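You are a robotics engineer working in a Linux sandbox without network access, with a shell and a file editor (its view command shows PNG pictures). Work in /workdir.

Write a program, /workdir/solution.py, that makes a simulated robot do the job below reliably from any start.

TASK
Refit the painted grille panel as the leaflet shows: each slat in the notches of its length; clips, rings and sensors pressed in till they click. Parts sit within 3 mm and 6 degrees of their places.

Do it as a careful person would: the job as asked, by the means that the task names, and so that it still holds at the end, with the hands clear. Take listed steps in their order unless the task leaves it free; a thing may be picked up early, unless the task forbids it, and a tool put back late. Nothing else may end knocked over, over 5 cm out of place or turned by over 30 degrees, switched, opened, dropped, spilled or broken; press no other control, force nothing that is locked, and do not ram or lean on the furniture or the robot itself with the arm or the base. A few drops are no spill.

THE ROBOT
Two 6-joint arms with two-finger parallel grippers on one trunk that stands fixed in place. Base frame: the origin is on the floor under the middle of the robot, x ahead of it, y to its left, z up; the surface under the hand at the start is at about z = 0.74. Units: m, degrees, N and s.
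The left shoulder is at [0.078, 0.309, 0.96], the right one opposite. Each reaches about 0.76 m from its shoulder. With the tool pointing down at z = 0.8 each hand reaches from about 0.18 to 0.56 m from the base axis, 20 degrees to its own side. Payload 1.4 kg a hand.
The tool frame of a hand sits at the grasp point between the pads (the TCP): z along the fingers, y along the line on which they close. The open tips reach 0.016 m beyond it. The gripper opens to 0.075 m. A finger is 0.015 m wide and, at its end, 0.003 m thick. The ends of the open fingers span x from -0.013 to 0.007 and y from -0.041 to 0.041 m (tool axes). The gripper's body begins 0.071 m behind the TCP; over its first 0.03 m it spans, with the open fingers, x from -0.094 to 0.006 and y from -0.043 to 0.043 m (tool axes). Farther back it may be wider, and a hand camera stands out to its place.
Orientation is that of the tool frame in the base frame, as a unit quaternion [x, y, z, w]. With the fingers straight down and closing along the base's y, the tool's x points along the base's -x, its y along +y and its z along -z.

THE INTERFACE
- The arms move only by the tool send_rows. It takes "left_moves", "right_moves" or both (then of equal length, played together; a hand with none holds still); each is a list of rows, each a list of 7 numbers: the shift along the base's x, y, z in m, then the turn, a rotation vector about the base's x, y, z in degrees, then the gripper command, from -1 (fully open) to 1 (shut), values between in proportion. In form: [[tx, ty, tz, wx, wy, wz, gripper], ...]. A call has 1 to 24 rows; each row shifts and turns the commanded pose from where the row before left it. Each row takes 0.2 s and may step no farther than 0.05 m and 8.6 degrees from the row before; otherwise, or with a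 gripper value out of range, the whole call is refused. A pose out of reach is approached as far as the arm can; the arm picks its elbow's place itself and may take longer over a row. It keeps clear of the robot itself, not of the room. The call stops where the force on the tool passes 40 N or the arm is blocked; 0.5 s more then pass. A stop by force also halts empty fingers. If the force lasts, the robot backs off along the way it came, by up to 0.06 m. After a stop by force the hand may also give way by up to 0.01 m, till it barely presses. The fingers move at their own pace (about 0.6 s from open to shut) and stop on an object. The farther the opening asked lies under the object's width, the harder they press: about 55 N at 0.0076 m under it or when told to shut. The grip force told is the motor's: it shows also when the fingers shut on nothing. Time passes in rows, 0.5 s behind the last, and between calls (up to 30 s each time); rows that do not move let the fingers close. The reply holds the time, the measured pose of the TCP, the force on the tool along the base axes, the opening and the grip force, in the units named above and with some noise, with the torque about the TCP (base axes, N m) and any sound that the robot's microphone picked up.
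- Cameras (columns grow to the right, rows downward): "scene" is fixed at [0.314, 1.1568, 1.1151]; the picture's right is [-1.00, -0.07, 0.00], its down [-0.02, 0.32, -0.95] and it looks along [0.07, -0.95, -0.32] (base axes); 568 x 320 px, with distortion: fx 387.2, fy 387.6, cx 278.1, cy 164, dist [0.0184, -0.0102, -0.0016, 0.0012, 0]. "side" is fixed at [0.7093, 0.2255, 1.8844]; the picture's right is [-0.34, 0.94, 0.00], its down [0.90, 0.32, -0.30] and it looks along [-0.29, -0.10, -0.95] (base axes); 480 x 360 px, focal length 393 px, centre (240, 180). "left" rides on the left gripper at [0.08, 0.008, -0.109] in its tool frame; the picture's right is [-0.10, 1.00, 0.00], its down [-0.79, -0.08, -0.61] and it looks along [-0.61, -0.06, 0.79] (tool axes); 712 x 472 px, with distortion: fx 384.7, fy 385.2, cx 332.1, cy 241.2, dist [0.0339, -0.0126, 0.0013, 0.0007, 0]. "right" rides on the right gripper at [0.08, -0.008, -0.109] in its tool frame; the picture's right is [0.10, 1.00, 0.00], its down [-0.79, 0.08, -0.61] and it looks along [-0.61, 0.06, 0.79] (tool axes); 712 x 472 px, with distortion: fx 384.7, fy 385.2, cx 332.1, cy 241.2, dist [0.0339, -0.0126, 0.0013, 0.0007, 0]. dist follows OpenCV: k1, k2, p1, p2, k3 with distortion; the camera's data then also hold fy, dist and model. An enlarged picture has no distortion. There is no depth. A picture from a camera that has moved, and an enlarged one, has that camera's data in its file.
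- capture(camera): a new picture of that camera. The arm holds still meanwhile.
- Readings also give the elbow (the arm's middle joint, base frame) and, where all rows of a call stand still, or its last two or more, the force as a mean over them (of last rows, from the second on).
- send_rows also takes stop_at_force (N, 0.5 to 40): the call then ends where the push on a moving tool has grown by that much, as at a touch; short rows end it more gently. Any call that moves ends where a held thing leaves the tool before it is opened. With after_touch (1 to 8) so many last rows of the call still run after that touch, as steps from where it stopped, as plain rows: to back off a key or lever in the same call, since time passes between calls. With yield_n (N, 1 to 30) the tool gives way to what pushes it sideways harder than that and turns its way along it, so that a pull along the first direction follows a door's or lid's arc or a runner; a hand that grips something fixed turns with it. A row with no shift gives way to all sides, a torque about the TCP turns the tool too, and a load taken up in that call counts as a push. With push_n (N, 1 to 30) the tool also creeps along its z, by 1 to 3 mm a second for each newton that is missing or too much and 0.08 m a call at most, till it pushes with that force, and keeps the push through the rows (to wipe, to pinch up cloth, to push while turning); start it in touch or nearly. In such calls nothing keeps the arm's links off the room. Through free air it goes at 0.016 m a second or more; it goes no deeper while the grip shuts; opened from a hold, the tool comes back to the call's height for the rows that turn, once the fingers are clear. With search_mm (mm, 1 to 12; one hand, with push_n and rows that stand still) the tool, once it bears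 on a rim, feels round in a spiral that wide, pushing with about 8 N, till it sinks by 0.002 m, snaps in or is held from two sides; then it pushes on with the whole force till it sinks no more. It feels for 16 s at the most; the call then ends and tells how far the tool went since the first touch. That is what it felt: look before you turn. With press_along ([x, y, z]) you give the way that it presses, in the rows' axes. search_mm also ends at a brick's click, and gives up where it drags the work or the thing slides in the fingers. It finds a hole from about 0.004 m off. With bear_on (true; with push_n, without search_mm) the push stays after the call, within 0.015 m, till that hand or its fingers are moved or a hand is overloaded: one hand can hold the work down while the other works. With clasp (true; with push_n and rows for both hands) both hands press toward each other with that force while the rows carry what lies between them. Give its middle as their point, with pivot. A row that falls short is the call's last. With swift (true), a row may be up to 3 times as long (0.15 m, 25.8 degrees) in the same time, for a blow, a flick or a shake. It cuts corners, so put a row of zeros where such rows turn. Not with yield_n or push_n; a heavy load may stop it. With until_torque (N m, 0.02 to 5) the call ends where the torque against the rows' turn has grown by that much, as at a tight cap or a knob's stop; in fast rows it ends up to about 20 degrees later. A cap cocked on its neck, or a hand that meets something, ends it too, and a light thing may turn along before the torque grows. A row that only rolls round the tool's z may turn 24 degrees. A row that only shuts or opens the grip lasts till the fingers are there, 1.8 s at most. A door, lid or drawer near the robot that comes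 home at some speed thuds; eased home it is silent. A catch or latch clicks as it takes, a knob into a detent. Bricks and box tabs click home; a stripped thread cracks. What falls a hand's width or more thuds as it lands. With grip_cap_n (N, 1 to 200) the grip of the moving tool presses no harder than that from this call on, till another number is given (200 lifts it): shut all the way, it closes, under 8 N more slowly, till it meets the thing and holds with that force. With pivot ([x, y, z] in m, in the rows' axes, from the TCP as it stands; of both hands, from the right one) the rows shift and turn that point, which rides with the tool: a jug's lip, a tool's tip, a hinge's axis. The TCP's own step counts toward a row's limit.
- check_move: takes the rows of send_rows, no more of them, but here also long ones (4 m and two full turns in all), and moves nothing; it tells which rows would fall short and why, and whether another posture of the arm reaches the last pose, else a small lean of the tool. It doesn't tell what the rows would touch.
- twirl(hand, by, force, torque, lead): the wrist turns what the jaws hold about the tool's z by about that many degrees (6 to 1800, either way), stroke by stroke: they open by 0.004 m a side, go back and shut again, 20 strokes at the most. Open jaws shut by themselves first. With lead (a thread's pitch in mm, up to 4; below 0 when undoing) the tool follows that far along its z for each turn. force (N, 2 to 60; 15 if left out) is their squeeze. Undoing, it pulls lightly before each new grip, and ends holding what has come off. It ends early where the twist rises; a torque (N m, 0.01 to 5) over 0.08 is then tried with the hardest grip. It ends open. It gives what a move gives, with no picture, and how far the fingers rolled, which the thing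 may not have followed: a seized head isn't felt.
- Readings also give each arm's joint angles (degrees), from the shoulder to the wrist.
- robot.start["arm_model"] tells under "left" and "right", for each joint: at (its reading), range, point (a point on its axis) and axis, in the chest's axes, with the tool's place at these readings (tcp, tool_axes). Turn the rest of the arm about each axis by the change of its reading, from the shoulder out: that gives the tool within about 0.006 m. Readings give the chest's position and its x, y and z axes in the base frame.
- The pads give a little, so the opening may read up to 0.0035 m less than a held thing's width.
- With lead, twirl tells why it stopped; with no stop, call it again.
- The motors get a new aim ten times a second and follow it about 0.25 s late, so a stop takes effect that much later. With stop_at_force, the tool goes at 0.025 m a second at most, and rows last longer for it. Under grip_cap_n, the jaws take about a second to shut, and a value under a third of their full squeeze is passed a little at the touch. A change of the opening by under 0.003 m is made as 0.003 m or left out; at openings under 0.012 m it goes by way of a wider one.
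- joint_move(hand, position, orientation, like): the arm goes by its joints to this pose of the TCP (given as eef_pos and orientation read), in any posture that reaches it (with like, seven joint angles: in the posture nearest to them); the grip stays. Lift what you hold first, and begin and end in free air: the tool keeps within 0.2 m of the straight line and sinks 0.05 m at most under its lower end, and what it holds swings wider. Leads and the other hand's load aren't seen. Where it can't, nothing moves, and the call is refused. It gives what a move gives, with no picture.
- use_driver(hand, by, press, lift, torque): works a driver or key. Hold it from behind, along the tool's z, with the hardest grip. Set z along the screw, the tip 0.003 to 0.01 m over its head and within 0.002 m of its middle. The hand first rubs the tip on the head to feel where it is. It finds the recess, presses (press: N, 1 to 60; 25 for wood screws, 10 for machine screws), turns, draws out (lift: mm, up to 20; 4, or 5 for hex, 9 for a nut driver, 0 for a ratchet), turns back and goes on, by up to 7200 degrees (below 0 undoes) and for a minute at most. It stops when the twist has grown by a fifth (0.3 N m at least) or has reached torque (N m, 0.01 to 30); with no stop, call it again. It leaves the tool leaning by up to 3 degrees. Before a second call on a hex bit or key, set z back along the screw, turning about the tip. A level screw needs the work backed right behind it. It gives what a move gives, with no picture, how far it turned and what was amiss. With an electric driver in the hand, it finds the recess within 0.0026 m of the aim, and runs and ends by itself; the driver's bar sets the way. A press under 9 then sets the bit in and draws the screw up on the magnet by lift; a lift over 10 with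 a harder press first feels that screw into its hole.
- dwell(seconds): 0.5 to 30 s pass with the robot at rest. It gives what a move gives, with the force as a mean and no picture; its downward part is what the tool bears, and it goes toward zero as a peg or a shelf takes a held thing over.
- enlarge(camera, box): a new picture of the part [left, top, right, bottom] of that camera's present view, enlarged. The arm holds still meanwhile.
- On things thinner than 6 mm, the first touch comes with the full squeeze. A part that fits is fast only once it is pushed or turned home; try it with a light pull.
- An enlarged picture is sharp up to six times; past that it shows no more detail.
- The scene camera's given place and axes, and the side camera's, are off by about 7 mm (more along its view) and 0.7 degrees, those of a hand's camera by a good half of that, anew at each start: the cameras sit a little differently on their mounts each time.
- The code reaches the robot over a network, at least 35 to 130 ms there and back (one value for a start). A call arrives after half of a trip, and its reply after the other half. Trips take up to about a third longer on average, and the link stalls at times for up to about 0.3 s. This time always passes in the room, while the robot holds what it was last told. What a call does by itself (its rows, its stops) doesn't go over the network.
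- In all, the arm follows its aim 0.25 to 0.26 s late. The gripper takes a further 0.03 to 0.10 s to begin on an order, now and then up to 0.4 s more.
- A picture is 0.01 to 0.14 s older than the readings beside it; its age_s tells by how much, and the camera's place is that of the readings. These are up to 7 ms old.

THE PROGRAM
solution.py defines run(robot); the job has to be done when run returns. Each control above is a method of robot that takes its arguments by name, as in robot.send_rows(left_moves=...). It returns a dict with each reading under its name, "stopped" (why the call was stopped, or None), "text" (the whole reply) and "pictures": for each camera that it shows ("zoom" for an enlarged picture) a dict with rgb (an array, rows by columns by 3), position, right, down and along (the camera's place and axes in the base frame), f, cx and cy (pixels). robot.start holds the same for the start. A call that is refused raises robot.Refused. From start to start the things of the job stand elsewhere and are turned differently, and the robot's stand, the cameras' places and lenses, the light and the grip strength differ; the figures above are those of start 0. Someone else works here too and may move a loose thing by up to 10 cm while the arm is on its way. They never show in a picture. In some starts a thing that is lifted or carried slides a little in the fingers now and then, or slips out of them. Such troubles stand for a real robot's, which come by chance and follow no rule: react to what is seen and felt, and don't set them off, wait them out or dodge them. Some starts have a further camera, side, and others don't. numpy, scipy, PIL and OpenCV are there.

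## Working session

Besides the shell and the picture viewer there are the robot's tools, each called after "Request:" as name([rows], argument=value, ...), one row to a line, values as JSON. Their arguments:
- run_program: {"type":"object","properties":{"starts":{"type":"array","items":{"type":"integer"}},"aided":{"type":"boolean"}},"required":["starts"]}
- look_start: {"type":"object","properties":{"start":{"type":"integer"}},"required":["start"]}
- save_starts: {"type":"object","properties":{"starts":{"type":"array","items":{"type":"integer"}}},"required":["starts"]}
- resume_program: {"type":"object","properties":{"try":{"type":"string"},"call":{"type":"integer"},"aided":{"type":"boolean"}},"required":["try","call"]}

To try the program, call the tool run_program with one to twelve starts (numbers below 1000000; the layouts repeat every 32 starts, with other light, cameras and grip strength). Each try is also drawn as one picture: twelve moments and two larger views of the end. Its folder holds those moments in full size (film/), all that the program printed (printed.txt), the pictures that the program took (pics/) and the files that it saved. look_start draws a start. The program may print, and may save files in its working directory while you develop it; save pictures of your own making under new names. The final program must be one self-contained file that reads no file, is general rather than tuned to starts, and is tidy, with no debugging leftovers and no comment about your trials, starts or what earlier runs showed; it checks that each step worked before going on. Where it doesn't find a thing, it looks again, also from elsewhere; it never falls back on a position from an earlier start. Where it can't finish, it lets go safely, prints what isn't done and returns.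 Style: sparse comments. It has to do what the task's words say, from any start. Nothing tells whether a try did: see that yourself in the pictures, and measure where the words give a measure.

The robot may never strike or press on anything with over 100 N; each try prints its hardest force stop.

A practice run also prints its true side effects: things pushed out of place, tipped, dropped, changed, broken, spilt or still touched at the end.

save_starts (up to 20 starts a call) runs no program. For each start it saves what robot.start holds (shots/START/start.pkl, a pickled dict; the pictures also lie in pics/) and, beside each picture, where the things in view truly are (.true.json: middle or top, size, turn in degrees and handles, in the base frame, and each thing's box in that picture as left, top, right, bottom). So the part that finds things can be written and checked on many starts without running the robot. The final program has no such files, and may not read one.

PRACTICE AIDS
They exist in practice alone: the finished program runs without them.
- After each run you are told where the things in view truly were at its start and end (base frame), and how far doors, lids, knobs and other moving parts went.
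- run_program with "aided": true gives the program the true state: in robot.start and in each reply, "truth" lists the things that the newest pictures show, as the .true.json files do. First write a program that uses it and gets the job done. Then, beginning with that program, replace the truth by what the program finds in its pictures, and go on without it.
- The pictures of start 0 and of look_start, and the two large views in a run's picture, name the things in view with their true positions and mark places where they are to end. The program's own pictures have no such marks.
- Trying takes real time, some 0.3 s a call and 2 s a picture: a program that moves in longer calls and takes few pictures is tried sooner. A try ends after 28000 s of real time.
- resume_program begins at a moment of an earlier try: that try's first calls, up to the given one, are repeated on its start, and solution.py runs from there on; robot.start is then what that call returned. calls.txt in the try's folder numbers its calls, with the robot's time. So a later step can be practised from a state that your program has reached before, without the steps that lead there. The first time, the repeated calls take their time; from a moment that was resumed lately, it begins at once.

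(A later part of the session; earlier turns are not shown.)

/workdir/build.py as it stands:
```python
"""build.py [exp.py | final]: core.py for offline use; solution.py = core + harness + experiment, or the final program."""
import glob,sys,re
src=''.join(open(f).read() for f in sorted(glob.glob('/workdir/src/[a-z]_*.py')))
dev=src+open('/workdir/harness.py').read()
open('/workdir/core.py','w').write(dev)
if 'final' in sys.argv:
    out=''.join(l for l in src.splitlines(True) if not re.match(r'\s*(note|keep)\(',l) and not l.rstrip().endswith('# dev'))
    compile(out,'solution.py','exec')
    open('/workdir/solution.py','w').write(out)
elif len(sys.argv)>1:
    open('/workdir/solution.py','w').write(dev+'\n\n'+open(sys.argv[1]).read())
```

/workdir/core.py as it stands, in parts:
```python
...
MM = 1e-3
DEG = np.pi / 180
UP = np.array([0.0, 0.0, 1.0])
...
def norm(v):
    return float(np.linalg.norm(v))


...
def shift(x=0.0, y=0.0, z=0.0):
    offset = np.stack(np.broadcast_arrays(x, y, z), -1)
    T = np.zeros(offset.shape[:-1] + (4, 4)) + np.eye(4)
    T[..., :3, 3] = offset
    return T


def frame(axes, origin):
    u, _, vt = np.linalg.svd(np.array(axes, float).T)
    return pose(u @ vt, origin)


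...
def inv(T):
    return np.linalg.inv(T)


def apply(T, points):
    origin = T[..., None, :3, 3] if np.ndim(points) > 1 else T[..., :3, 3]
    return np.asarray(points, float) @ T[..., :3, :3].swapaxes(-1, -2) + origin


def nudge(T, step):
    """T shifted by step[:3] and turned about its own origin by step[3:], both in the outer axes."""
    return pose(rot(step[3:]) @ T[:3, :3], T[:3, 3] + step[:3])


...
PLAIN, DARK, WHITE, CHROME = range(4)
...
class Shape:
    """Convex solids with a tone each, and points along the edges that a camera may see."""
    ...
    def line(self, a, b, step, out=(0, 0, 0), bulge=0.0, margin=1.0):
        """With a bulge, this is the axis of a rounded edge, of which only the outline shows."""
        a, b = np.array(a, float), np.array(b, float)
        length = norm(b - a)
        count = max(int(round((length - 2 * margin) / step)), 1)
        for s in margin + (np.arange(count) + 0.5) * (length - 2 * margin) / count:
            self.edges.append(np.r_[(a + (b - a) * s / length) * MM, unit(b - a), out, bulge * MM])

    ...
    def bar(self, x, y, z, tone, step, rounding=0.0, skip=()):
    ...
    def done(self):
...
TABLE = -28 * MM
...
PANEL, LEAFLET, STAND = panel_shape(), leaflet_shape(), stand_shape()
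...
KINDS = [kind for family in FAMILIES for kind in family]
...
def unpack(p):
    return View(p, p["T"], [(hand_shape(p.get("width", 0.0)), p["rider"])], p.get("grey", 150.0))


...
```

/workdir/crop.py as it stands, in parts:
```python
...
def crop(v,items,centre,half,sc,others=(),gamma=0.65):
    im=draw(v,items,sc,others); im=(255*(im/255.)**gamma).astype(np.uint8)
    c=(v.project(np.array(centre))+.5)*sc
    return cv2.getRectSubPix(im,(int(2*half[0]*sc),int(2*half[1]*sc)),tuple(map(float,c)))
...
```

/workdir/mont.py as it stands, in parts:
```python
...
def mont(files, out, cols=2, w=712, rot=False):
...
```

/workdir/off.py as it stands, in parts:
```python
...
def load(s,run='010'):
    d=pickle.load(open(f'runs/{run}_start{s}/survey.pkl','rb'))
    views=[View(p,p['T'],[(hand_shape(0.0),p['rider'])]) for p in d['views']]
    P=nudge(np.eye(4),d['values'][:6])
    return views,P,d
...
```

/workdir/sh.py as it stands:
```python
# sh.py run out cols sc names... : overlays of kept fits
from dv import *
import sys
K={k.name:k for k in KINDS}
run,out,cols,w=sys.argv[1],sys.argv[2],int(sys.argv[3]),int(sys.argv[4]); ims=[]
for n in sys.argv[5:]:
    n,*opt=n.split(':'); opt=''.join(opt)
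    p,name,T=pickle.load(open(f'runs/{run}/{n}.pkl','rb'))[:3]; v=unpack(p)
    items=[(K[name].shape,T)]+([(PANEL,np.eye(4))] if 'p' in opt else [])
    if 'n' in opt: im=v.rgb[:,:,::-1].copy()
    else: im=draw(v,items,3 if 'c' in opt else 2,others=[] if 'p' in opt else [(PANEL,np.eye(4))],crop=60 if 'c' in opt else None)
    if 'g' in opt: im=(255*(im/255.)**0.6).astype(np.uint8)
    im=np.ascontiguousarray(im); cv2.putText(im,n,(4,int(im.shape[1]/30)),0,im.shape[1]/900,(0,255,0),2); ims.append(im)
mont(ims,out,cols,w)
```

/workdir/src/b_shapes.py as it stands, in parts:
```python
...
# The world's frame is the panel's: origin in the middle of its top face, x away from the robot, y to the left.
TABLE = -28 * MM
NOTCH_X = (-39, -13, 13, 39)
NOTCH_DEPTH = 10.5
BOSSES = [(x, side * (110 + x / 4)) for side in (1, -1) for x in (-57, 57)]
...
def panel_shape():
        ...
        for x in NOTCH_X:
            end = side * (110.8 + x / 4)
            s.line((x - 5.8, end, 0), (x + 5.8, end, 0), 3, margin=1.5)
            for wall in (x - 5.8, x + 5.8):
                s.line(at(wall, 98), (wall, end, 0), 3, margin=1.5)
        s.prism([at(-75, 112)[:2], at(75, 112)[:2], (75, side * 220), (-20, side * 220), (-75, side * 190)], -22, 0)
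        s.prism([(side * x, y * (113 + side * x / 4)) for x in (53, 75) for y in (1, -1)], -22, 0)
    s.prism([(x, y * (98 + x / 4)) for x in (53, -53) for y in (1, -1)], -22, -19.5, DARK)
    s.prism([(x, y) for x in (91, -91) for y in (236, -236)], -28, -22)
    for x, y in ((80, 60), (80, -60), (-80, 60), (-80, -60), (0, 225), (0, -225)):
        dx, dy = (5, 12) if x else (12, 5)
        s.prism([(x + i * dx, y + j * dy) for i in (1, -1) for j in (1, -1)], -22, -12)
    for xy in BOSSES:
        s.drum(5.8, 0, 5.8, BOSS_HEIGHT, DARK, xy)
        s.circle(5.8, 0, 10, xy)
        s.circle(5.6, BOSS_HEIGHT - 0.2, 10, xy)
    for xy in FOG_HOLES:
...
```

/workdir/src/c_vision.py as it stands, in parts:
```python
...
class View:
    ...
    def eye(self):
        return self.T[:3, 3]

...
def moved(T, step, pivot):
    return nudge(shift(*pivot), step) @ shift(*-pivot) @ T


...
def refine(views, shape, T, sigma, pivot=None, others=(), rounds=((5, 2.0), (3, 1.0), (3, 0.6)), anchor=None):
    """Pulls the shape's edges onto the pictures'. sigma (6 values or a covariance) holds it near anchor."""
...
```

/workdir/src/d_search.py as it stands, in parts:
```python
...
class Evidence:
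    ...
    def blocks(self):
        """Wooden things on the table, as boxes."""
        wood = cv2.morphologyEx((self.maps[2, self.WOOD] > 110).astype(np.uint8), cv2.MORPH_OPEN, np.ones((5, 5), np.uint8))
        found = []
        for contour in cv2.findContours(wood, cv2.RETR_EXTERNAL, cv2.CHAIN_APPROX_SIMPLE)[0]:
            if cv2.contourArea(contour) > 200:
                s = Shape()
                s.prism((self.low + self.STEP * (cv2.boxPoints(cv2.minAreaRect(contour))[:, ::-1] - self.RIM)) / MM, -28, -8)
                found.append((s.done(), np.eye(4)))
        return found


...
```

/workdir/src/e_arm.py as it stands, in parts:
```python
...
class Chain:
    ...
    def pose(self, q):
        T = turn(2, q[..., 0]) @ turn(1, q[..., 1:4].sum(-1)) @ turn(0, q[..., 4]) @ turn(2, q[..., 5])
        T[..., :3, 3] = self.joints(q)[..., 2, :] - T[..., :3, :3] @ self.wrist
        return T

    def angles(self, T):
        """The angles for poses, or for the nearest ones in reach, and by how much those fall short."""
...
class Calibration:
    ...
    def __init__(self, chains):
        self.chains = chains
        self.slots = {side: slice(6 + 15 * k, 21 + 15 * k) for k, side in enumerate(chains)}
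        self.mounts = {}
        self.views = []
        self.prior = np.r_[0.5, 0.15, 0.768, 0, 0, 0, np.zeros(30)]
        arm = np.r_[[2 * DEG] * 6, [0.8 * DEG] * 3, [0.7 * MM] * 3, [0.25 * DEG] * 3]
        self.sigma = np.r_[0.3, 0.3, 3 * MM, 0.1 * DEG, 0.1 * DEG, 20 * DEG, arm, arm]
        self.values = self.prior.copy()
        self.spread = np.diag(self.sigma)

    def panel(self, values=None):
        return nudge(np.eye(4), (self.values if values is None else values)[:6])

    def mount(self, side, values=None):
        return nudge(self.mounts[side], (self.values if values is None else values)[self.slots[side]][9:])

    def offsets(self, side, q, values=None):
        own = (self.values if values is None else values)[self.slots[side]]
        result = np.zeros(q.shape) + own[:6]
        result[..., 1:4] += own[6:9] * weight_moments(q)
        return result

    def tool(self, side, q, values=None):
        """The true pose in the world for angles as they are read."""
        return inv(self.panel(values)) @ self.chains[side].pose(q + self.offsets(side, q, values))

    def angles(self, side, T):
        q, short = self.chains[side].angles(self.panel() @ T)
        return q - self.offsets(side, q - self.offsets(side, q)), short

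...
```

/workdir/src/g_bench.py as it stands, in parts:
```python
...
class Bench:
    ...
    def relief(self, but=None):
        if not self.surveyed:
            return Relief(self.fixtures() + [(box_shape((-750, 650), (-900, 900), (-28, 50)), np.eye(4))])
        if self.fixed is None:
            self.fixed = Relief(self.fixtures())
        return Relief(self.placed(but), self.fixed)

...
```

View /workdir/start0/pics/000_side.png

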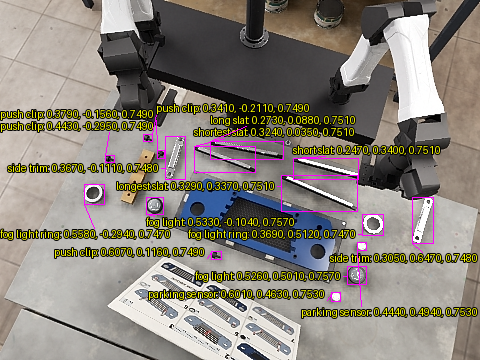

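```bash
cd /workdir && grep -v -E "travel|locate|paint" runs/011_start0/log.txt | cut -c1-190 | sed -n 1,75p; ls runs/011_start0 | head -50; ls runs/011_start0/film
```

```text
[0 0s] fingers left 0.89 [ 9.7 -1.2 -4.6]
[1 1s] fingers right 0.99 [0.9 0.7 1.5]
[48 88s] stock [('longest slat', 0.96, -151.0, 137.0, -21.0), ('short slat', 0.94, -233.0, 140.0, -19.0), ('long slat', 0.91, -208.0, -112.0, -19.0), ('longest slat', np.float64(0.56), 84.0,
[51 105s] identify [('longest slat', 0.77, np.float64(1.0)), ('shortest slat', 0.7, np.float64(1.0)), ('long slat', 0.65, np.float64(1.0)), ('short slat', 0.61, np.float64(1.0))]
[51 105s] PLAN longest slat 1.4 left 0
[51 105s] take left longest slat cost 1.4 tilt (0, 0, 85) miss [-14.1 -60.7 -93.5   7.8  -6.4  77.4]
[53 109s] spot longest slat 0.59 (0.68, np.float64(0.87), 98) moved [ 1.2  0.2 -0.2] rise -3.4
[53 109s] take left longest slat cost 1.7 tilt (0, -1, 85) miss [ 2.  -1.6 -1.   0.1 -1.5 -0.1]
[55 112s] at part [-0.5  0.2 -0.2 -0.  -0.  -0. ]
[56 112s] gripped 9.5
[57 114s] lifted None 9.5
[58 114s] hold 0.76 20 [-0.07  0.01  0.06 -0.13 -0.15 -0.05] width 9.5
[58 114s] put 1.2 (0, 0, -90)
[61 121s] hold 0.78 24 [ 1.59 -0.2   2.98  0.92 -0.63 -0.41] width 9.5
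[61 121s] present [-0.24 -2.2   1.78  1.01 -0.94 -0.47]
[65 123s] hold 0.83 32 [ 1.88 -0.17  1.54  0.6  -0.14  0.14] width 9.5
[65 123s] present [ 0.8  -1.78  2.07  0.24 -0.53  0.3 ]
[69 126s] hold 0.79 37 [ 1.73 -0.05  0.51  0.14 -0.12 -0.02] width 9.5
[69 126s] present [-0.44 -2.03  0.04  0.26 -0.04 -0.19]
[72 129s]    hover [-0.8 -0.1 17.   0.  -0.   0. ] F [ 5.  -1.5 -1.7] w 9.5 []
[73 130s]    near [-0.2 -0.6 14.1  0.  -0.3  0.2] F [ 0.4 -0.4 -0.3] w 9.5 []
[74 130s]    settle [ 0.7  0.1 12.5  0.   0.1 -0.1] F [ 2.  -0.3 -0.2] w 9.5 []
[75 131s]    settle [-1.   0.4 10.6 -0.1  0.4 -0.1] F [ 2.3 -0.6  0.1] w 9.5 []
[76 132s]    settle [ 0.4 -0.6 12.5 -0.1 -0.1 -0.3] F [-0.3  0.3 -0.7] w 9.5 []
[77 133s]    cmd 10 None [ 0.5 -0.5 10.9  0.  -0.2 -0.3] F [ 0.4 -0.1 -0.6] w 9.5 []
[78 133s]    cmd 7 None [ 0.6 -0.7  8.7  0.  -0.2 -0.3] F [ 0.5 -0.4  0.3] w 9.5 []
[79 134s]    cmd 4 None [ 0.9 -0.3  6.2  0.  -0.2 -0.3] F [-2.6 -0.3  1.2] w 9.5 []
[80 135s]    cmd 1 None [ 1.1 -1.8  3.7 -0.5 -0.3 -0.3] F [-1.4  0.5  4. ] w 9.5 []
[81 136s]    cmd -2 None [ 0.9 -2.1  2.6 -0.6 -0.2 -0.3] F [-2.  -0.2  8. ] w 9.5 []
[82 137s]    cmd -5 None [ 0.8 -2.1  2.1 -0.6 -0.2 -0.3] F [ 0.2  0.4 11. ] w 9.5 []
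[83 137s]    relax [ 1.2 -2.4  3.7 -0.6 -0.2 -0.3] F [-3.8  1.   0.3] w 9.5 []
[84 139s]    open [ 1.  -1.3  2.4  0.1 -0.1  0.2] F [-1.9  0.4  0.5] w 14.3 []
[86 140s] SEATED longest slat 0.8 75 [-8.5 -0.  -0.1 -0.1 -0.4 -3.6]
[88 144s] identify [('short slat', np.float64(0.52), np.float64(1.0)), ('long slat', np.float64(0.48), np.float64(1.0)), ('shortest slat', np.float64(0.39), np.float64(1.0)), ('longest slat'
[88 144s] PLAN short slat 0.2 left 0
[88 144s] take left short slat cost 0.2 tilt (0, -1, 93) miss [-31.5 -53.6 -91.5  16.3 -14.5  81.5]
[90 148s] spot short slat 0.68 (0.81, np.float64(0.83), 98) moved [-1.  -0.  -0.7] rise -3.4
[90 148s] take left short slat cost 0.4 tilt (0, -2, 94) miss [-0.2  0.1 -1.1  0.4 -0.8  0.4]
[91 150s] at part [ 0.1  0.9 -0.4 -0.1  0.1 -0.2]
[92 151s] gripped 9.5
[93 152s] lifted None 9.5
[94 152s] hold 0.82 31 [ 0.3  -0.14  0.19  0.28 -0.25  0.37] width 9.5
[94 152s] put 0.0 (0, 0, -90)
[97 159s] hold 0.87 33 [ 0.73 -0.01  2.59  0.87 -0.15 -0.74] width 9.5
[97 159s] present [ 0.5  -1.4   5.06  0.2  -0.93 -0.68]
[101 162s] hold 0.9 33 [ 1.06 -0.08  1.31  0.37  0.02  0.03] width 9.5
[101 162s] present [ 0.74 -1.78  1.95 -0.15 -0.34  0.05]
[105 164s] hold 0.81 37 [ 2.01 -0.09  0.88 -0.15  0.25 -0.01] width 9.5
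[105 164s] present [ 0.26 -2.14 -1.08 -0.16 -0.05 -0.37]
[108 167s]    hover [ 0.3 -0.3 17.4 -0.  -0.1 -0. ] F [-0.2 -0.2 -0.8] w 9.5 []
[109 168s]    near [ 0.6 -0.2 14.4 -0.1 -0.2  0.1] F [-0.7 -0.1  0.9] w 9.5 []
[110 168s]    settle [-0.5  0.1 12.2 -0.1 -0.2  0.1] F [0.5 0.  0.4] w 9.5 []
[111 169s]    settle [ 0.8 -0.  12.2 -0.   0.2  0.1] F [-3.7  1.   0.1] w 9.5 []
[112 170s]    settle [ 0.1 -0.4 12.1  0.1  0.1 -0.3] F [ 4.1 -0.9 -0.3] w 9.5 []
[113 171s]    cmd 10 None [-0.1 -0.2 10.7 -0.3  0.1 -0.1] F [1.4 0.2 1.8] w 9.5 []
[114 172s]    cmd 7 None [ 0.  -1.8  8.1 -0.5  0.1 -0.2] F [-0.7  0.2  3.4] w 9.5 []
[115 172s]    cmd 4 None [ 0.  -1.8  5.8 -0.6  0.2 -0.2] F [-0.3  0.3  4.6] w 9.5 []
[116 173s]    cmd 1 None [-0.4 -1.6  2.8 -0.7  0.2 -0.1] F [0.1 0.3 5.8] w 9.5 []
[117 174s]    cmd -2 None [ 0.  -1.9 -0.9 -0.7  0.1 -0.1] F [-0.3  0.7  3.9] w 9.5 []
[118 175s]    cmd -5 None [-0.3 -2.1 -3.2 -0.8  0.1 -0.1] F [-0.1  2.   5.5] w 9.5 []
[119 175s]    relax [-0.1 -2.1 -3.1 -0.8  0.2 -0.1] F [-1.   1.2  3.5] w 9.5 []
[120 176s]    open [-0.7 -1.7 -3.6 -0.3  0.2 -0.2] F [-0.1  1.1  1.7] w 14.3 []
[122 178s] SEATED short slat 0.82 46 [-0.3 -1.8 -2.6 -2.9  0.7 -0.3]
[124 181s] identify [('long slat', np.float64(0.54), np.float64(1.0)), ('longest slat', np.float64(0.45), np.float64(1.0)), ('short slat', np.float64(0.41), np.float64(1.0)), ('shortest slat
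[124 181s] PLAN long slat 0.4 left 0
[124 181s] take left long slat cost 0.4 tilt (0, 0, -82) miss [ 22.6  66.3 -91.5 -18.3  10.8  71.4]
[126 184s] spot long slat 0.49 (0.68, np.float64(0.72), 53) moved [-0.1  1.5 -0.2] rise -2.6
[126 184s] take left long slat cost 0.7 tilt (0, 0, -82) miss [-1.2 -0.4 -1.1 -0.9  0.5  0.9]
[129 188s] at part [ 0.7 -0.2  0.5  0.1 -0.  -0. ]
[130 189s] gripped 9.2
[131 190s] lifted None 9.2
[132 190s] hold 0.86 21 [-0.91  0.36  0.3  -0.57  0.01 -0.18] width 9.2
[132 190s] put 0.2 (0, -1, -90)
[134 193s] hold 0.47 16 [ 0.11  0.23  0.02 -0.08  0.13 -0.07] width 9.2
[134 193s] present [-2.68  2.22 -5.09  0.71  0.39 -0.17]
calls.pkl
calls.txt
film
film.png
hold101.pkl
hold105.pkl
hold132.pkl
hold134.pkl
hold138.pkl
hold142.pkl
hold169.pkl
hold171.pkl
hold175.pkl
hold179.pkl
hold202.pkl
hold204.pkl
hold208.pkl
hold212.pkl
hold233.pkl
hold58.pkl
hold61.pkl
hold65.pkl
hold69.pkl
hold94.pkl
hold97.pkl
log.txt
pics
printed.txt
seat122.pkl
seat158.pkl
seat194.pkl
seat224.pkl
seat86.pkl
solution.py
spot126.pkl
spot162.pkl
spot196.pkl
spot227.pkl
spot53.pkl
spot90.pkl
state122.pkl
state158.pkl
state194.pkl
state224.pkl
state48.pkl
state86.pkl
survey.pkl
00_0s.png
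01_19s.png
02_36s.png
03_57s.png
04_77s.png
05_103s.png
06_133s.png
07_157s.png
08_186s.png
09_218s.png
10_255s.png
11_288s.png
```

```bash
cd /workdir && cat dv.py off.py t6.py t7.py t5.py mont.py; ls shots; ls pics | head
```

```text
from core import *
import pickle
from mont import mont
def draw(view,items,sc=1,others=(),crop=None):
    im=cv2.resize(view.rgb[:,:,::-1],None,fx=sc,fy=sc,interpolation=cv2.INTER_CUBIC); U=[]
    for k,(shape,T) in enumerate(items):
        p,t,s=outline(view,shape,T,list(others)+[x for j,x in enumerate(items) if j!=k])
        if not len(p): continue
        uv,n=image_edges(view,p,t); uv=(uv+0.5)*sc-0.5; U.append(uv)
        for u,nn,ss in zip(uv,n,s):
            cv2.circle(im,(int(u[0]*16),int(u[1]*16)),12,(0,255,255) if ss==0 else (0,0,255),-1,cv2.LINE_AA,4)
    if crop and U:
        U=np.vstack(U); c=(U.min(0)+U.max(0))/2; h=max(np.ptp(U[:,0])/1.5,np.ptp(U[:,1]))/2+crop
        im=cv2.getRectSubPix(im,(int(h*3),int(h*2)),tuple(map(float,c)))
    return im
from dv import *
import tab,time,sys
from types import SimpleNamespace as NS
def load(s,run='010'):
    d=pickle.load(open(f'runs/{run}_start{s}/survey.pkl','rb'))
    views=[View(p,p['T'],[(hand_shape(0.0),p['rider'])]) for p in d['views']]
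    P=nudge(np.eye(4),d['values'][:6])
    return views,P,d
def truth(s,P):
    out=[]
    for t in tab.truth(s%32):
        out.append((t['name'],apply(inv(P),t['centre']),t['yaw']*DEG-heading(P[:3,0]),t['tilt']))
    return out
from core import *
import pickle,sys
def calls(path):
    f=open(path,'rb'); out=[]
    while True:
        try: out.append(pickle.load(f))
        except EOFError: return out
if __name__=='__main__':
  np.set_printoptions(suppress=True,linewidth=200,precision=2)
  for s in (0,1):
    C=calls(f'runs/010_start{s}/calls.pkl'); st=C[0][2]
    chest=frame(st["chest axes"],st["chest position"])
    side='left'; ch=Chain(st['arm_model'][side],chest)
    if s==0: print(ch.limits/DEG, ch.links, ch.wrist)
    rd=lambda r: pose(Rotation.from_quat(r[side+'_orientation']).as_matrix(),r[side+'_eef_pos'])
    cmd=rd(st)
    for name,k,r in C[1:]:
        if name=='send_rows' and side+'_moves' in k:
            qs=[ch.angles(cmd)[0]]
            for row in k[side+'_moves']:
                cmd=nudge(cmd,np.r_[row[:3],np.array(row[3:6])*DEG]); qs.append(ch.angles(cmd)[0])
            q=ch.angles(rd(r))[0]
            print(len(qs)-1,'lag',(qs[-1]-q)/DEG,'last',((qs[-1]-qs[max(-3,-len(qs))])/DEG).round(0),'mm',gap(rd(r),cmd)[:3]/MM)
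# offline: planner on truth poses
from off import *
import t5
np.set_printoptions(suppress=True,linewidth=200,precision=1)
class R: pass
def bench(s):
    r=R(); r.start=pickle.load(open(f'shots/{s}/start.pkl','rb')); b=Bench(r)
    f=f'runs/010_start{s}/survey.pkl'
    d=pickle.load(open(f,'rb')); b.calibration.values[:6]=d['values'][:6]
    views,P,_=load(s); b.leaflet=find_leaflet(views[5]); b.surveyed=True
    K={k.name:k for k in KINDS}
    for name,c,yaw,tilt in truth(s,P):
        k=K[name]; b.parts.append(Part(k,shift(c[0],c[1],TABLE)@spin(yaw+(np.pi/2 if k is TRIM else 0))@k.rests[0]))
    return b
def tl(T): return round(np.degrees(np.arcsin(np.clip(-T[2,0],-1,1)))),round(np.degrees(np.arcsin(T[2,1])))
if __name__=='__main__':
 for s in map(int,sys.argv[1:]):
    b=bench(s); t=time.time(); print('start',s,b.calibration.values[:2]*1000)
    for kind in KINDS:
        G,gc=grips(kind); parts=[p for p in b.parts if p.kind is kind]; rel=b.relief()
        tk={(a.side,i):takings(a,kind,p.T,G,rel) for a in b.arms for i,p in enumerate(parts)}
        for p,S in zip(parts,kind.seats): p.T0=p.T
        pt={}
        for j,S in enumerate(kind.seats):
            for p,S2 in zip(parts,kind.seats): p.T=S2
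            rel=b.relief(but=parts[j])
            for a in b.arms: pt[a.side,j]=puttings(a,kind,S,G,rel)
        line=f'{kind.name[:14]:14s} take '
        for i,p in enumerate(parts):
            c,side=min(((tk[a.side,i][0]+gc).min(),a.side) for a in b.arms); g=(tk[side,i][0]+gc).argmin()
            line+=f'{side[0]}{c:.1f}{tl(tk[side,i][1][g])} '
        line+=' put '
        for j in range(len(parts)):
            ok=np.abs(np.degrees(np.arcsin(-G[:,2,0])))>(40 if kind is CLIP else -1)
            c,side=min(((pt[a.side,j][0]+gc)[ok].min(),a.side) for a in b.arms); g=np.where(ok,pt[side,j][0]+gc,np.inf).argmin()
            line+=f'{side[0]}{c:.1f}{tl(pt[side,j][1][g])} '
        line+=' direct '+str([round(min((tk[a.side,i][0]+gc+pt[a.side,j][0]).min() for a in b.arms for j in range(len(parts))),1) for i in range(len(parts))]).replace('np.float64','')
        if kind not in SLATS or 'inf' in line or '(0, 0) ' not in line: print(line)
    print('  t',round(time.time()-t,1))
from off import *
def align(parts,tr):
    A=[];B=[]
    for p in parts:
        k=min(range(16),key=lambda k:norm(tr[k][1]-p.middle))
        if p.score>0.6 and norm(tr[k][1]-p.middle)<0.025 and p.kind not in SLATS: A.append(tr[k][1][:2]);B.append(p.middle[:2])
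    A=np.array(A);B=np.array(B); a=A-A.mean(0); b=B-B.mean(0)
    ang=np.arctan2((a[:,0]*b[:,1]-a[:,1]*b[:,0]).sum(),(a*b).sum())
    return shift(*B.mean(0))@spin(ang)@shift(*-A.mean(0))
if __name__=='__main__':
  for s in map(int,sys.argv[1:]):
    views,P,d=load(s); t=time.time()
    g=[v.table_grey() for v in views]; grey=np.median([x for x in g if x])
    for v,x in zip(views,g): v.grey=x or grey
    L=find_leaflet(views[5]); fx=[(PANEL,np.eye(4)),(STAND,inv(P)),(LEAFLET,L)]
    c=apply(inv(P),[(0.15,-.53,0),(0.15,.8,0),(.8,-.53,0),(.8,.8,0)])[:,:2]
    E=Evidence(views,c.min(0),c.max(0),TABLE,fx); t1=time.time()-t
    B=E.blocks(); parts=find_parts(views,E,FAMILIES,fx+B); tr=truth(s,P)
    M=align(parts,tr); tr=[(a,apply(M,b),c,d) for a,b,c,d in tr]
    print('start',s,'blocks',len(B),'t',round(t1,1),round(time.time()-t,1),'align',(M[:2,3]/MM).round(),round(heading(M[:3,0])/DEG,1))
    used=set()
    for p in parts:
        k=min(range(16),key=lambda k:norm(tr[k][1]-p.middle)); e=(p.middle-tr[k][1])/MM
        ok=norm(e)<8 and tr[k][0]==p.kind.name
        if ok: used.add(k)
        if (not ok and p.score>0.45) or ok and (p.score<0.62 or norm(e)>4): print('  ','ok ' if ok else 'BAD',p.kind.name,round(p.score,2),p.dev,round(p.sight,2),'rough',round(p.rough,2),'view',p.view,(p.middle/MM).round(),e.round(1) if norm(e)<30 else '',tr[k][0] if norm(e)<30 and not ok else '')
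    print('   missed',[(tr[k][0],(tr[k][1]/MM).round()) for k in range(16) if k not in used])
    im=np.dstack([E.maps[2,8],E.maps[2,:8].max(0),E.maps[2,11]//2+E.maps[4,10]//2])[66:-66,66:-66].copy()
    cv2.imwrite(f'tmp/ev{s}.png',im[::-1,::-1])
import sys, cv2, numpy as np
def mont(files, out, cols=2, w=712, rot=False):
    ims=[]
    for f in files:
        im=cv2.imread(f) if isinstance(f,str) else f
        if rot: im=im[::-1,::-1]
        s=w/im.shape[1]
        im=cv2.resize(im,None,fx=s,fy=s,interpolation=cv2.INTER_CUBIC if s>1 else cv2.INTER_AREA)
        im=np.ascontiguousarray(im[:,:w])
        if im.shape[1]<w: im=np.pad(im,((0,0),(0,w-im.shape[1]),(0,0)))
        if isinstance(f,str): cv2.putText(im,'/'.join(f.split('/')[-3:]).replace('/pics',''),(4,14),0,0.45,(0,255,255),1)
        ims.append(im)
    rows=[]
    for i in range(0,len(ims),cols):
        r=ims[i:i+cols]; h=max(x.shape[0] for x in r)
        r=[np.pad(x,((0,h-x.shape[0]),(0,0),(0,0))) for x in r]
        while len(r)<cols: r.append(np.zeros_like(r[0]))
        rows.append(np.hstack(r))
    cv2.imwrite(out,np.vstack(rows))
if __name__=='__main__':
    out=sys.argv[1]; cols=int(sys.argv[2]); w=int(sys.argv[3])
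    mont(sys.argv[4:],out,cols,abs(w),w<0)
0
1
10
11
12
13
14
15
2
3
32
33
34
35
36
37
38
39
4
5
6
7
8
9
```

```bash
cd /workdir && python3 sh.py 011_start0 tmp/a.png 2 712 spot53:n hold58:n hold69:n seat86:n spot227:n hold233:n
```

```text
(no output)
```

View /workdir/tmp/a.png

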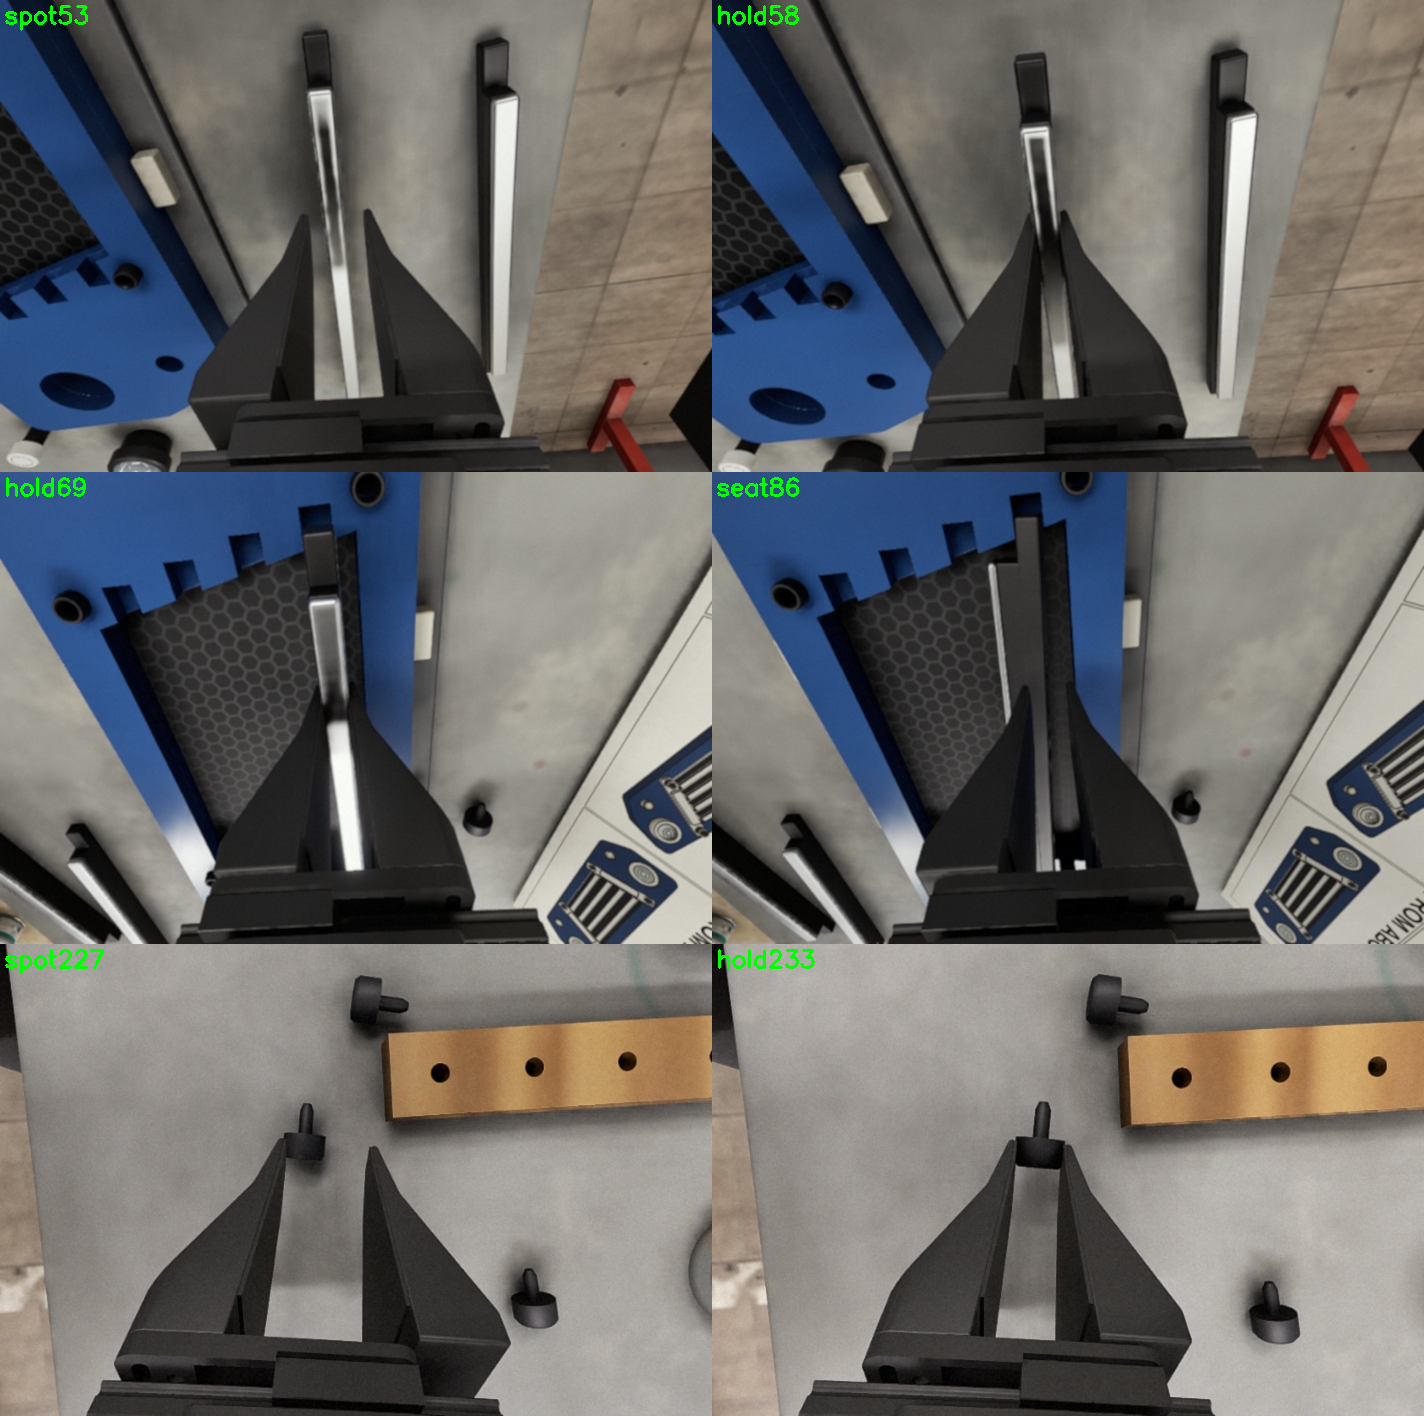

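```bash
cd /workdir && python3 - <<'E'
import re
def sub(f,a,b,n=1):
    s=open(f).read(); assert a in s,(f,a); open(f,'w').write(s.replace(a,b) if n==0 else s.replace(a,b,n))
sub('src/b_shapes.py','TABLE = -28 * MM','TABLE = -30 * MM')
sub('src/b_shapes.py','NOTCH_DEPTH = 10.5','NOTCH_DEPTH = 10')
sub('src/b_shapes.py','for y in (236, -236)], -28, -22)','for y in (236, -236)], -30, -22)')
sub('src/d_search.py','/ MM, -28, -8)','/ MM, -30, -8)')
sub('src/g_bench.py','(-28, 50)','(-30, 50)')
sub('src/e_arm.py','0.15, 0.768,','0.15, 0.77,')
sub('src/e_arm.py','''        return nudge(self.mounts[side], (self.values if values is None else values)[self.slots[side]][9:])
''','''        """The camera's pose in the tool frame. It is only turned about the fingertips, which so stay where they are seen."""
        own = (self.values if values is None else values)[self.slots[side]]
        return moved(self.mounts[side], np.r_[0, 0, 0, own[12:]], 15 * MM * UP)
''')
sub('src/e_arm.py','''        return inv(self.panel(values)) @ self.chains[side].pose(q + self.offsets(side, q, values))
''','''        own = (self.values if values is None else values)[self.slots[side]]
        return inv(self.panel(values)) @ self.chains[side].pose(q + self.offsets(side, q, values)) @ shift(*own[9:12])
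''')
sub('src/e_arm.py','self.chains[side].angles(self.panel() @ T)','self.chains[side].angles(self.panel() @ T @ shift(*-self.values[self.slots[side]][9:12]))')
E
python3 build.py; cat t10.py; cat showlog.py; python3 - <<'E'
import pickle,cv2,numpy as np
from mont import mont
L=pickle.load(open('/workdir/runs/007_start0/log.pkl','rb'))
print(type(L),len(L),L[27] .keys() if isinstance(L[27],dict) else [type(x) for x in L[27]])
E
```

```text
from dv import *
import glob,re
K={k.name:k for k in KINDS}
V=[]
for run in('011_start0','011_start1'):
    log=open(f'runs/{run}/log.txt').read()
    good={int(m[0]) for m in re.findall(r'\[(\d+) \d+s\] locate \w+ doubt \S+ score (0\.[89]\d*) (\d+)',log) if int(m[2])>60}
    for f in glob.glob(f'runs/{run}/*.pkl'):
        m=re.search(r'(spot|hold|seat)(\d+)',f)
        if m and int(m[2]) in good:
            p,name,T=pickle.load(open(f,'rb')); V.append((m[1],unpack(p),K[name],T,f))
print(len(V))
def scan(make,vals,views,others=()):
    out=[]
    for x in vals:
        s=Shape(); make(s,x); s.solid([(900+a,b,c) for a in(0,1) for b in(0,1) for c in(0,1)]); s.done(); tot=[]
        for v,T in views:
            p,t,sg=outline(v,s,T,others,0.01*MM)
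            if len(p):
                uv,n=image_edges(v,p,t); o,st=v.edges_across(uv,n,sg,3); tot+=list(((st**2/(st**2+9))*np.exp(-o**2/.5)).max(1))
        out.append((x,round(float(np.mean(tot)),2),len(tot)))
    print([(round(float(a),1),b) for a,b,c in out],out[0][2])
top=Shape(); top.prism([(x,y) for x in(74.5,-74.5) for y in(200,-200)],-19,-.3); top.done()
def low(s,z):
    for x in(75,-75): s.line((x,-170,z),(x,170,z),10)
scan(low,np.arange(-27,-19,.5),[(v,np.eye(4)) for _,v,*_ in V],[(top,np.eye(4))])
def notch(s,e):
    for side in(1,-1):
        for x in NOTCH_X: s.line((x-5,side*(e+x/4),0),(x+5,side*(e+x/4),0),2)
scan(notch,np.arange(110,112,.2),[(v,np.eye(4)) for _,v,*_ in V])
def wall(s,w):
    for side in(1,-1):
        for x in NOTCH_X:
            for d in(w,-w): s.line((x+d,side*(101+x/4),0),(x+d,side*(110+x/4),0),2)
scan(wall,np.arange(5.2,6.6,.15),[(v,np.eye(4)) for _,v,*_ in V])
import pickle,sys,cv2,numpy as np
from mont import mont
def show(run,sel,out,cols,w):
    log,_=pickle.load(open(run+'/log.pkl','rb')); ims=[]
    for i,P in enumerate(log):
        if sel(i,P):
            im=P['rgb'][:,:,::-1].copy(); cv2.putText(im,f"{i} {P['tag']} w{P['w']*1000:.1f}",(4,20),0,0.7,(0,255,255),1); ims.append(im)
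    mont(ims,out,cols,w)Traceback (most recent call last):
  File "<stdin>", line 4, in <module>
IndexError: tuple index out of range
```

```bash
cd /workdir && python3 - <<'E'
import pickle,cv2,numpy as np
from mont import mont
L,_=pickle.load(open('/workdir/runs/007_start0/log.pkl','rb'))
print([(i,P['tag']) for i,P in enumerate(L)]); print(L[27].keys())
ims=[np.ascontiguousarray((255*(L[i]['rgb'][:,:,::-1]/255.)**0.7).astype(np.uint8)) for i in (27,43,25,41,31,29)]
mont(ims,'tmp/a.png',3,520)
E
```

```text
[(0, 'grip'), (1, 'gripzoom'), (2, 'grip'), (3, 'gripzoom'), (4, 'grip'), (5, 'gripzoom'), (6, 'grip'), (7, 'gripzoom'), (8, 'grip'), (9, 'gripzoom'), (10, 'grip'), (11, 'gripzoom'), (12, 'grip'), (13, 'gripzoom'), (14, 'grip'), (15, 'gripzoom'), (16, 'grip'), (17, 'gripzoom'), (18, 'grip'), (19, 'gripzoom'), (20, 'ring_full'), (21, 'ring'), (22, 'sensor_full'), (23, 'sensor'), (24, 'trim_full'), (25, 'trim'), (26, 'slatend_full'), (27, 'slatend'), (28, 'boss_full'), (29, 'boss'), (30, 'clip_full'), (31, 'clip'), (32, 'block_full'), (33, 'block'), (34, 'ring_full'), (35, 'ring'), (36, 'sensor_full'), (37, 'sensor'), (38, 'fog_full'), (39, 'fog'), (40, 'trim_full'), (41, 'trim'), (42, 'slatend_full'), (43, 'slatend'), (44, 'boss_full'), (45, 'boss'), (46, 'clip_full'), (47, 'clip'), (48, 'block_full'), (49, 'block'), (50, 'notch_full'), (51, 'notch'), (52, 'notch_full'), (53, 'notch'), (54, 'hand_full'), (55, 'hand'), (56, 'fingers_full'), (57, 'fingers'), (58, 'hand_full'), (59, 'hand'), (60, 'fingers_full'), (61, 'fingers'), (62, 'hand_full'), (63, 'hand'), (64, 'fingers_full'), (65, 'fingers'), (66, 'fingers_full'), (67, 'fingers')]
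dict_keys(['position', 'right', 'down', 'along', 'f', 'cx', 'cy', 'age_s', 'rgb', 'cam', 'arm', 'q', 'p', 'R', 'w', 'F', 'tag', 'truth', 'cp', 'cR', 'T'])
```

View /workdir/tmp/a.png

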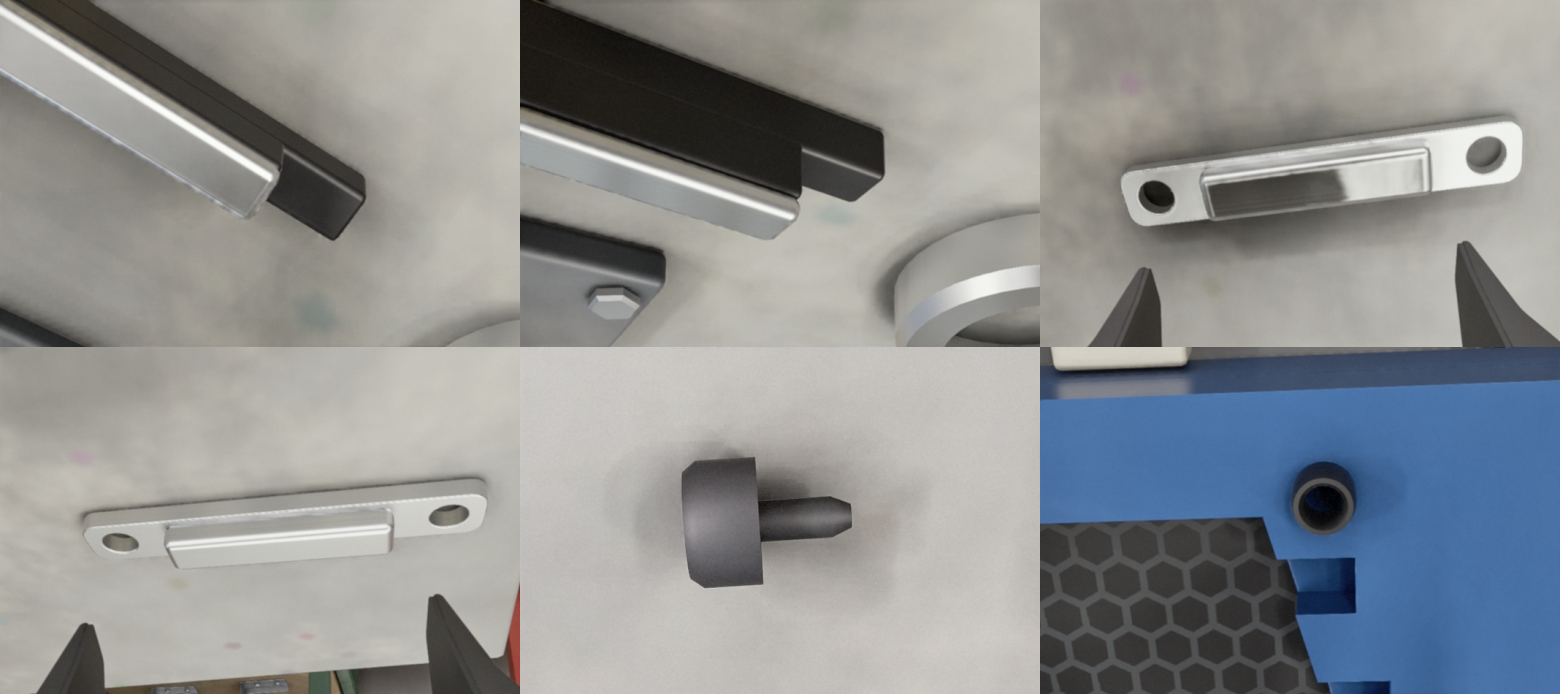

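```bash
cd /workdir && cat > t11.py <<'E'
# slat model variants on kept views
from off import *
import glob,re,core
np.set_printoptions(suppress=True,linewidth=200,precision=2)
def shape(half,w=4.7,r=1.5,zb=18.5,step=16):
    s = Shape()
    cap = half - 16
    s.bar((-half, half), (-5, 5), (0, 10), DARK, step, 0.8)
    s.bar((-cap, cap), (-5, 5), (10, 18), DARK, step, 0.8, skip=[-UP, UP])
    s.bar((-cap, cap), (-w, w), (18, 22), CHROME, step, r, skip=[-UP])
    for side in (1, -1):
        s.line((-cap, 5*side, zb), (cap, 5*side, zb), step)
        s.line((side*cap, -5, zb), (side*cap, 5, zb), 1.5)
    return s.done()
V=[]
for f in sorted(glob.glob('runs/011_start*/spot*.pkl')):
    p,name,T=pickle.load(open(f,'rb'))
    if 'slat' in name: V.append((unpack(p),name,T,f))
H={k.name:k.shape.hull[:,0].max()/MM for k in KINDS}
for kw in ({},dict(w=4.9,r=1),dict(w=4.5),dict(w=5,r=2),dict(zb=18),dict(zb=19)):
    out=[]
    for v,name,T,f in V:
        s=shape(H[name],**kw); T=T.copy(); T[2,3]=TABLE
        fit=refine([v],s,T,(4*MM,4*MM,5*MM,.2*DEG,.2*DEG,3*DEG),None,[(PANEL,np.eye(4))])
        out.append((fit.score,(fit.T[2,3]-TABLE)/MM))
    out=np.array(out); print(kw,out[:,0],out[:,1])
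ims=[]
for v,name,T,f in V[:6]:
    s=shape(H[name]); T=T.copy(); T[2,3]=TABLE
    fit=refine([v],s,T,(4*MM,4*MM,.3*MM,.2*DEG,.2*DEG,3*DEG),None,[(PANEL,np.eye(4))])
    from crop import crop
    ends=apply(fit.T,[(H[name]*MM-0.02,0,0.012),(-H[name]*MM+0.02,0,0.012)]); e=ends[np.linalg.norm(ends-v.eye,axis=1).argmin()]
    ims.append(crop(v,[(s,fit.T)],e,(30,70),5,[(PANEL,np.eye(4))]))
mont(ims,'tmp/a.png',6,260)
E
python3 t11.py
```

```text
{} [0.83 0.74 0.77 0.81 0.7  0.7  0.65] [-20.76  -8.99   0.44  -0.59   2.33   1.74  -5.37]
{'w': 4.9, 'r': 1} [0.81 0.73 0.78 0.84 0.62 0.66 0.68] [-21.06  -9.14  -0.68  -0.74  -3.49  -1.01  -6.82]
{'w': 4.5} [0.61 0.69 0.72 0.81 0.67 0.67 0.74] [-10.59  -9.4    1.36  -0.66   2.63  -2.37   5.51]
{'w': 5, 'r': 2} [0.83 0.73 0.79 0.75 0.55 0.57 0.59] [-21.99  -9.36  -1.1   -0.64  -3.32  -1.29  -6.22]
{'zb': 18} [0.83 0.72 0.79 0.81 0.62 0.7  0.65] [-20.4   -7.91   1.35  -0.67  -0.78   2.95  -5.03]
{'zb': 19} [0.81 0.74 0.79 0.83 0.69 0.7  0.72] [-20.98 -10.11   0.35  -0.58   1.83   0.79   4.72]/workdir/core.py:134: RuntimeWarning: invalid value encountered in divide
  self.edges.append(np.r_[(a + (b - a) * s / length) * MM, unit(b - a), out, bulge * MM])
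```

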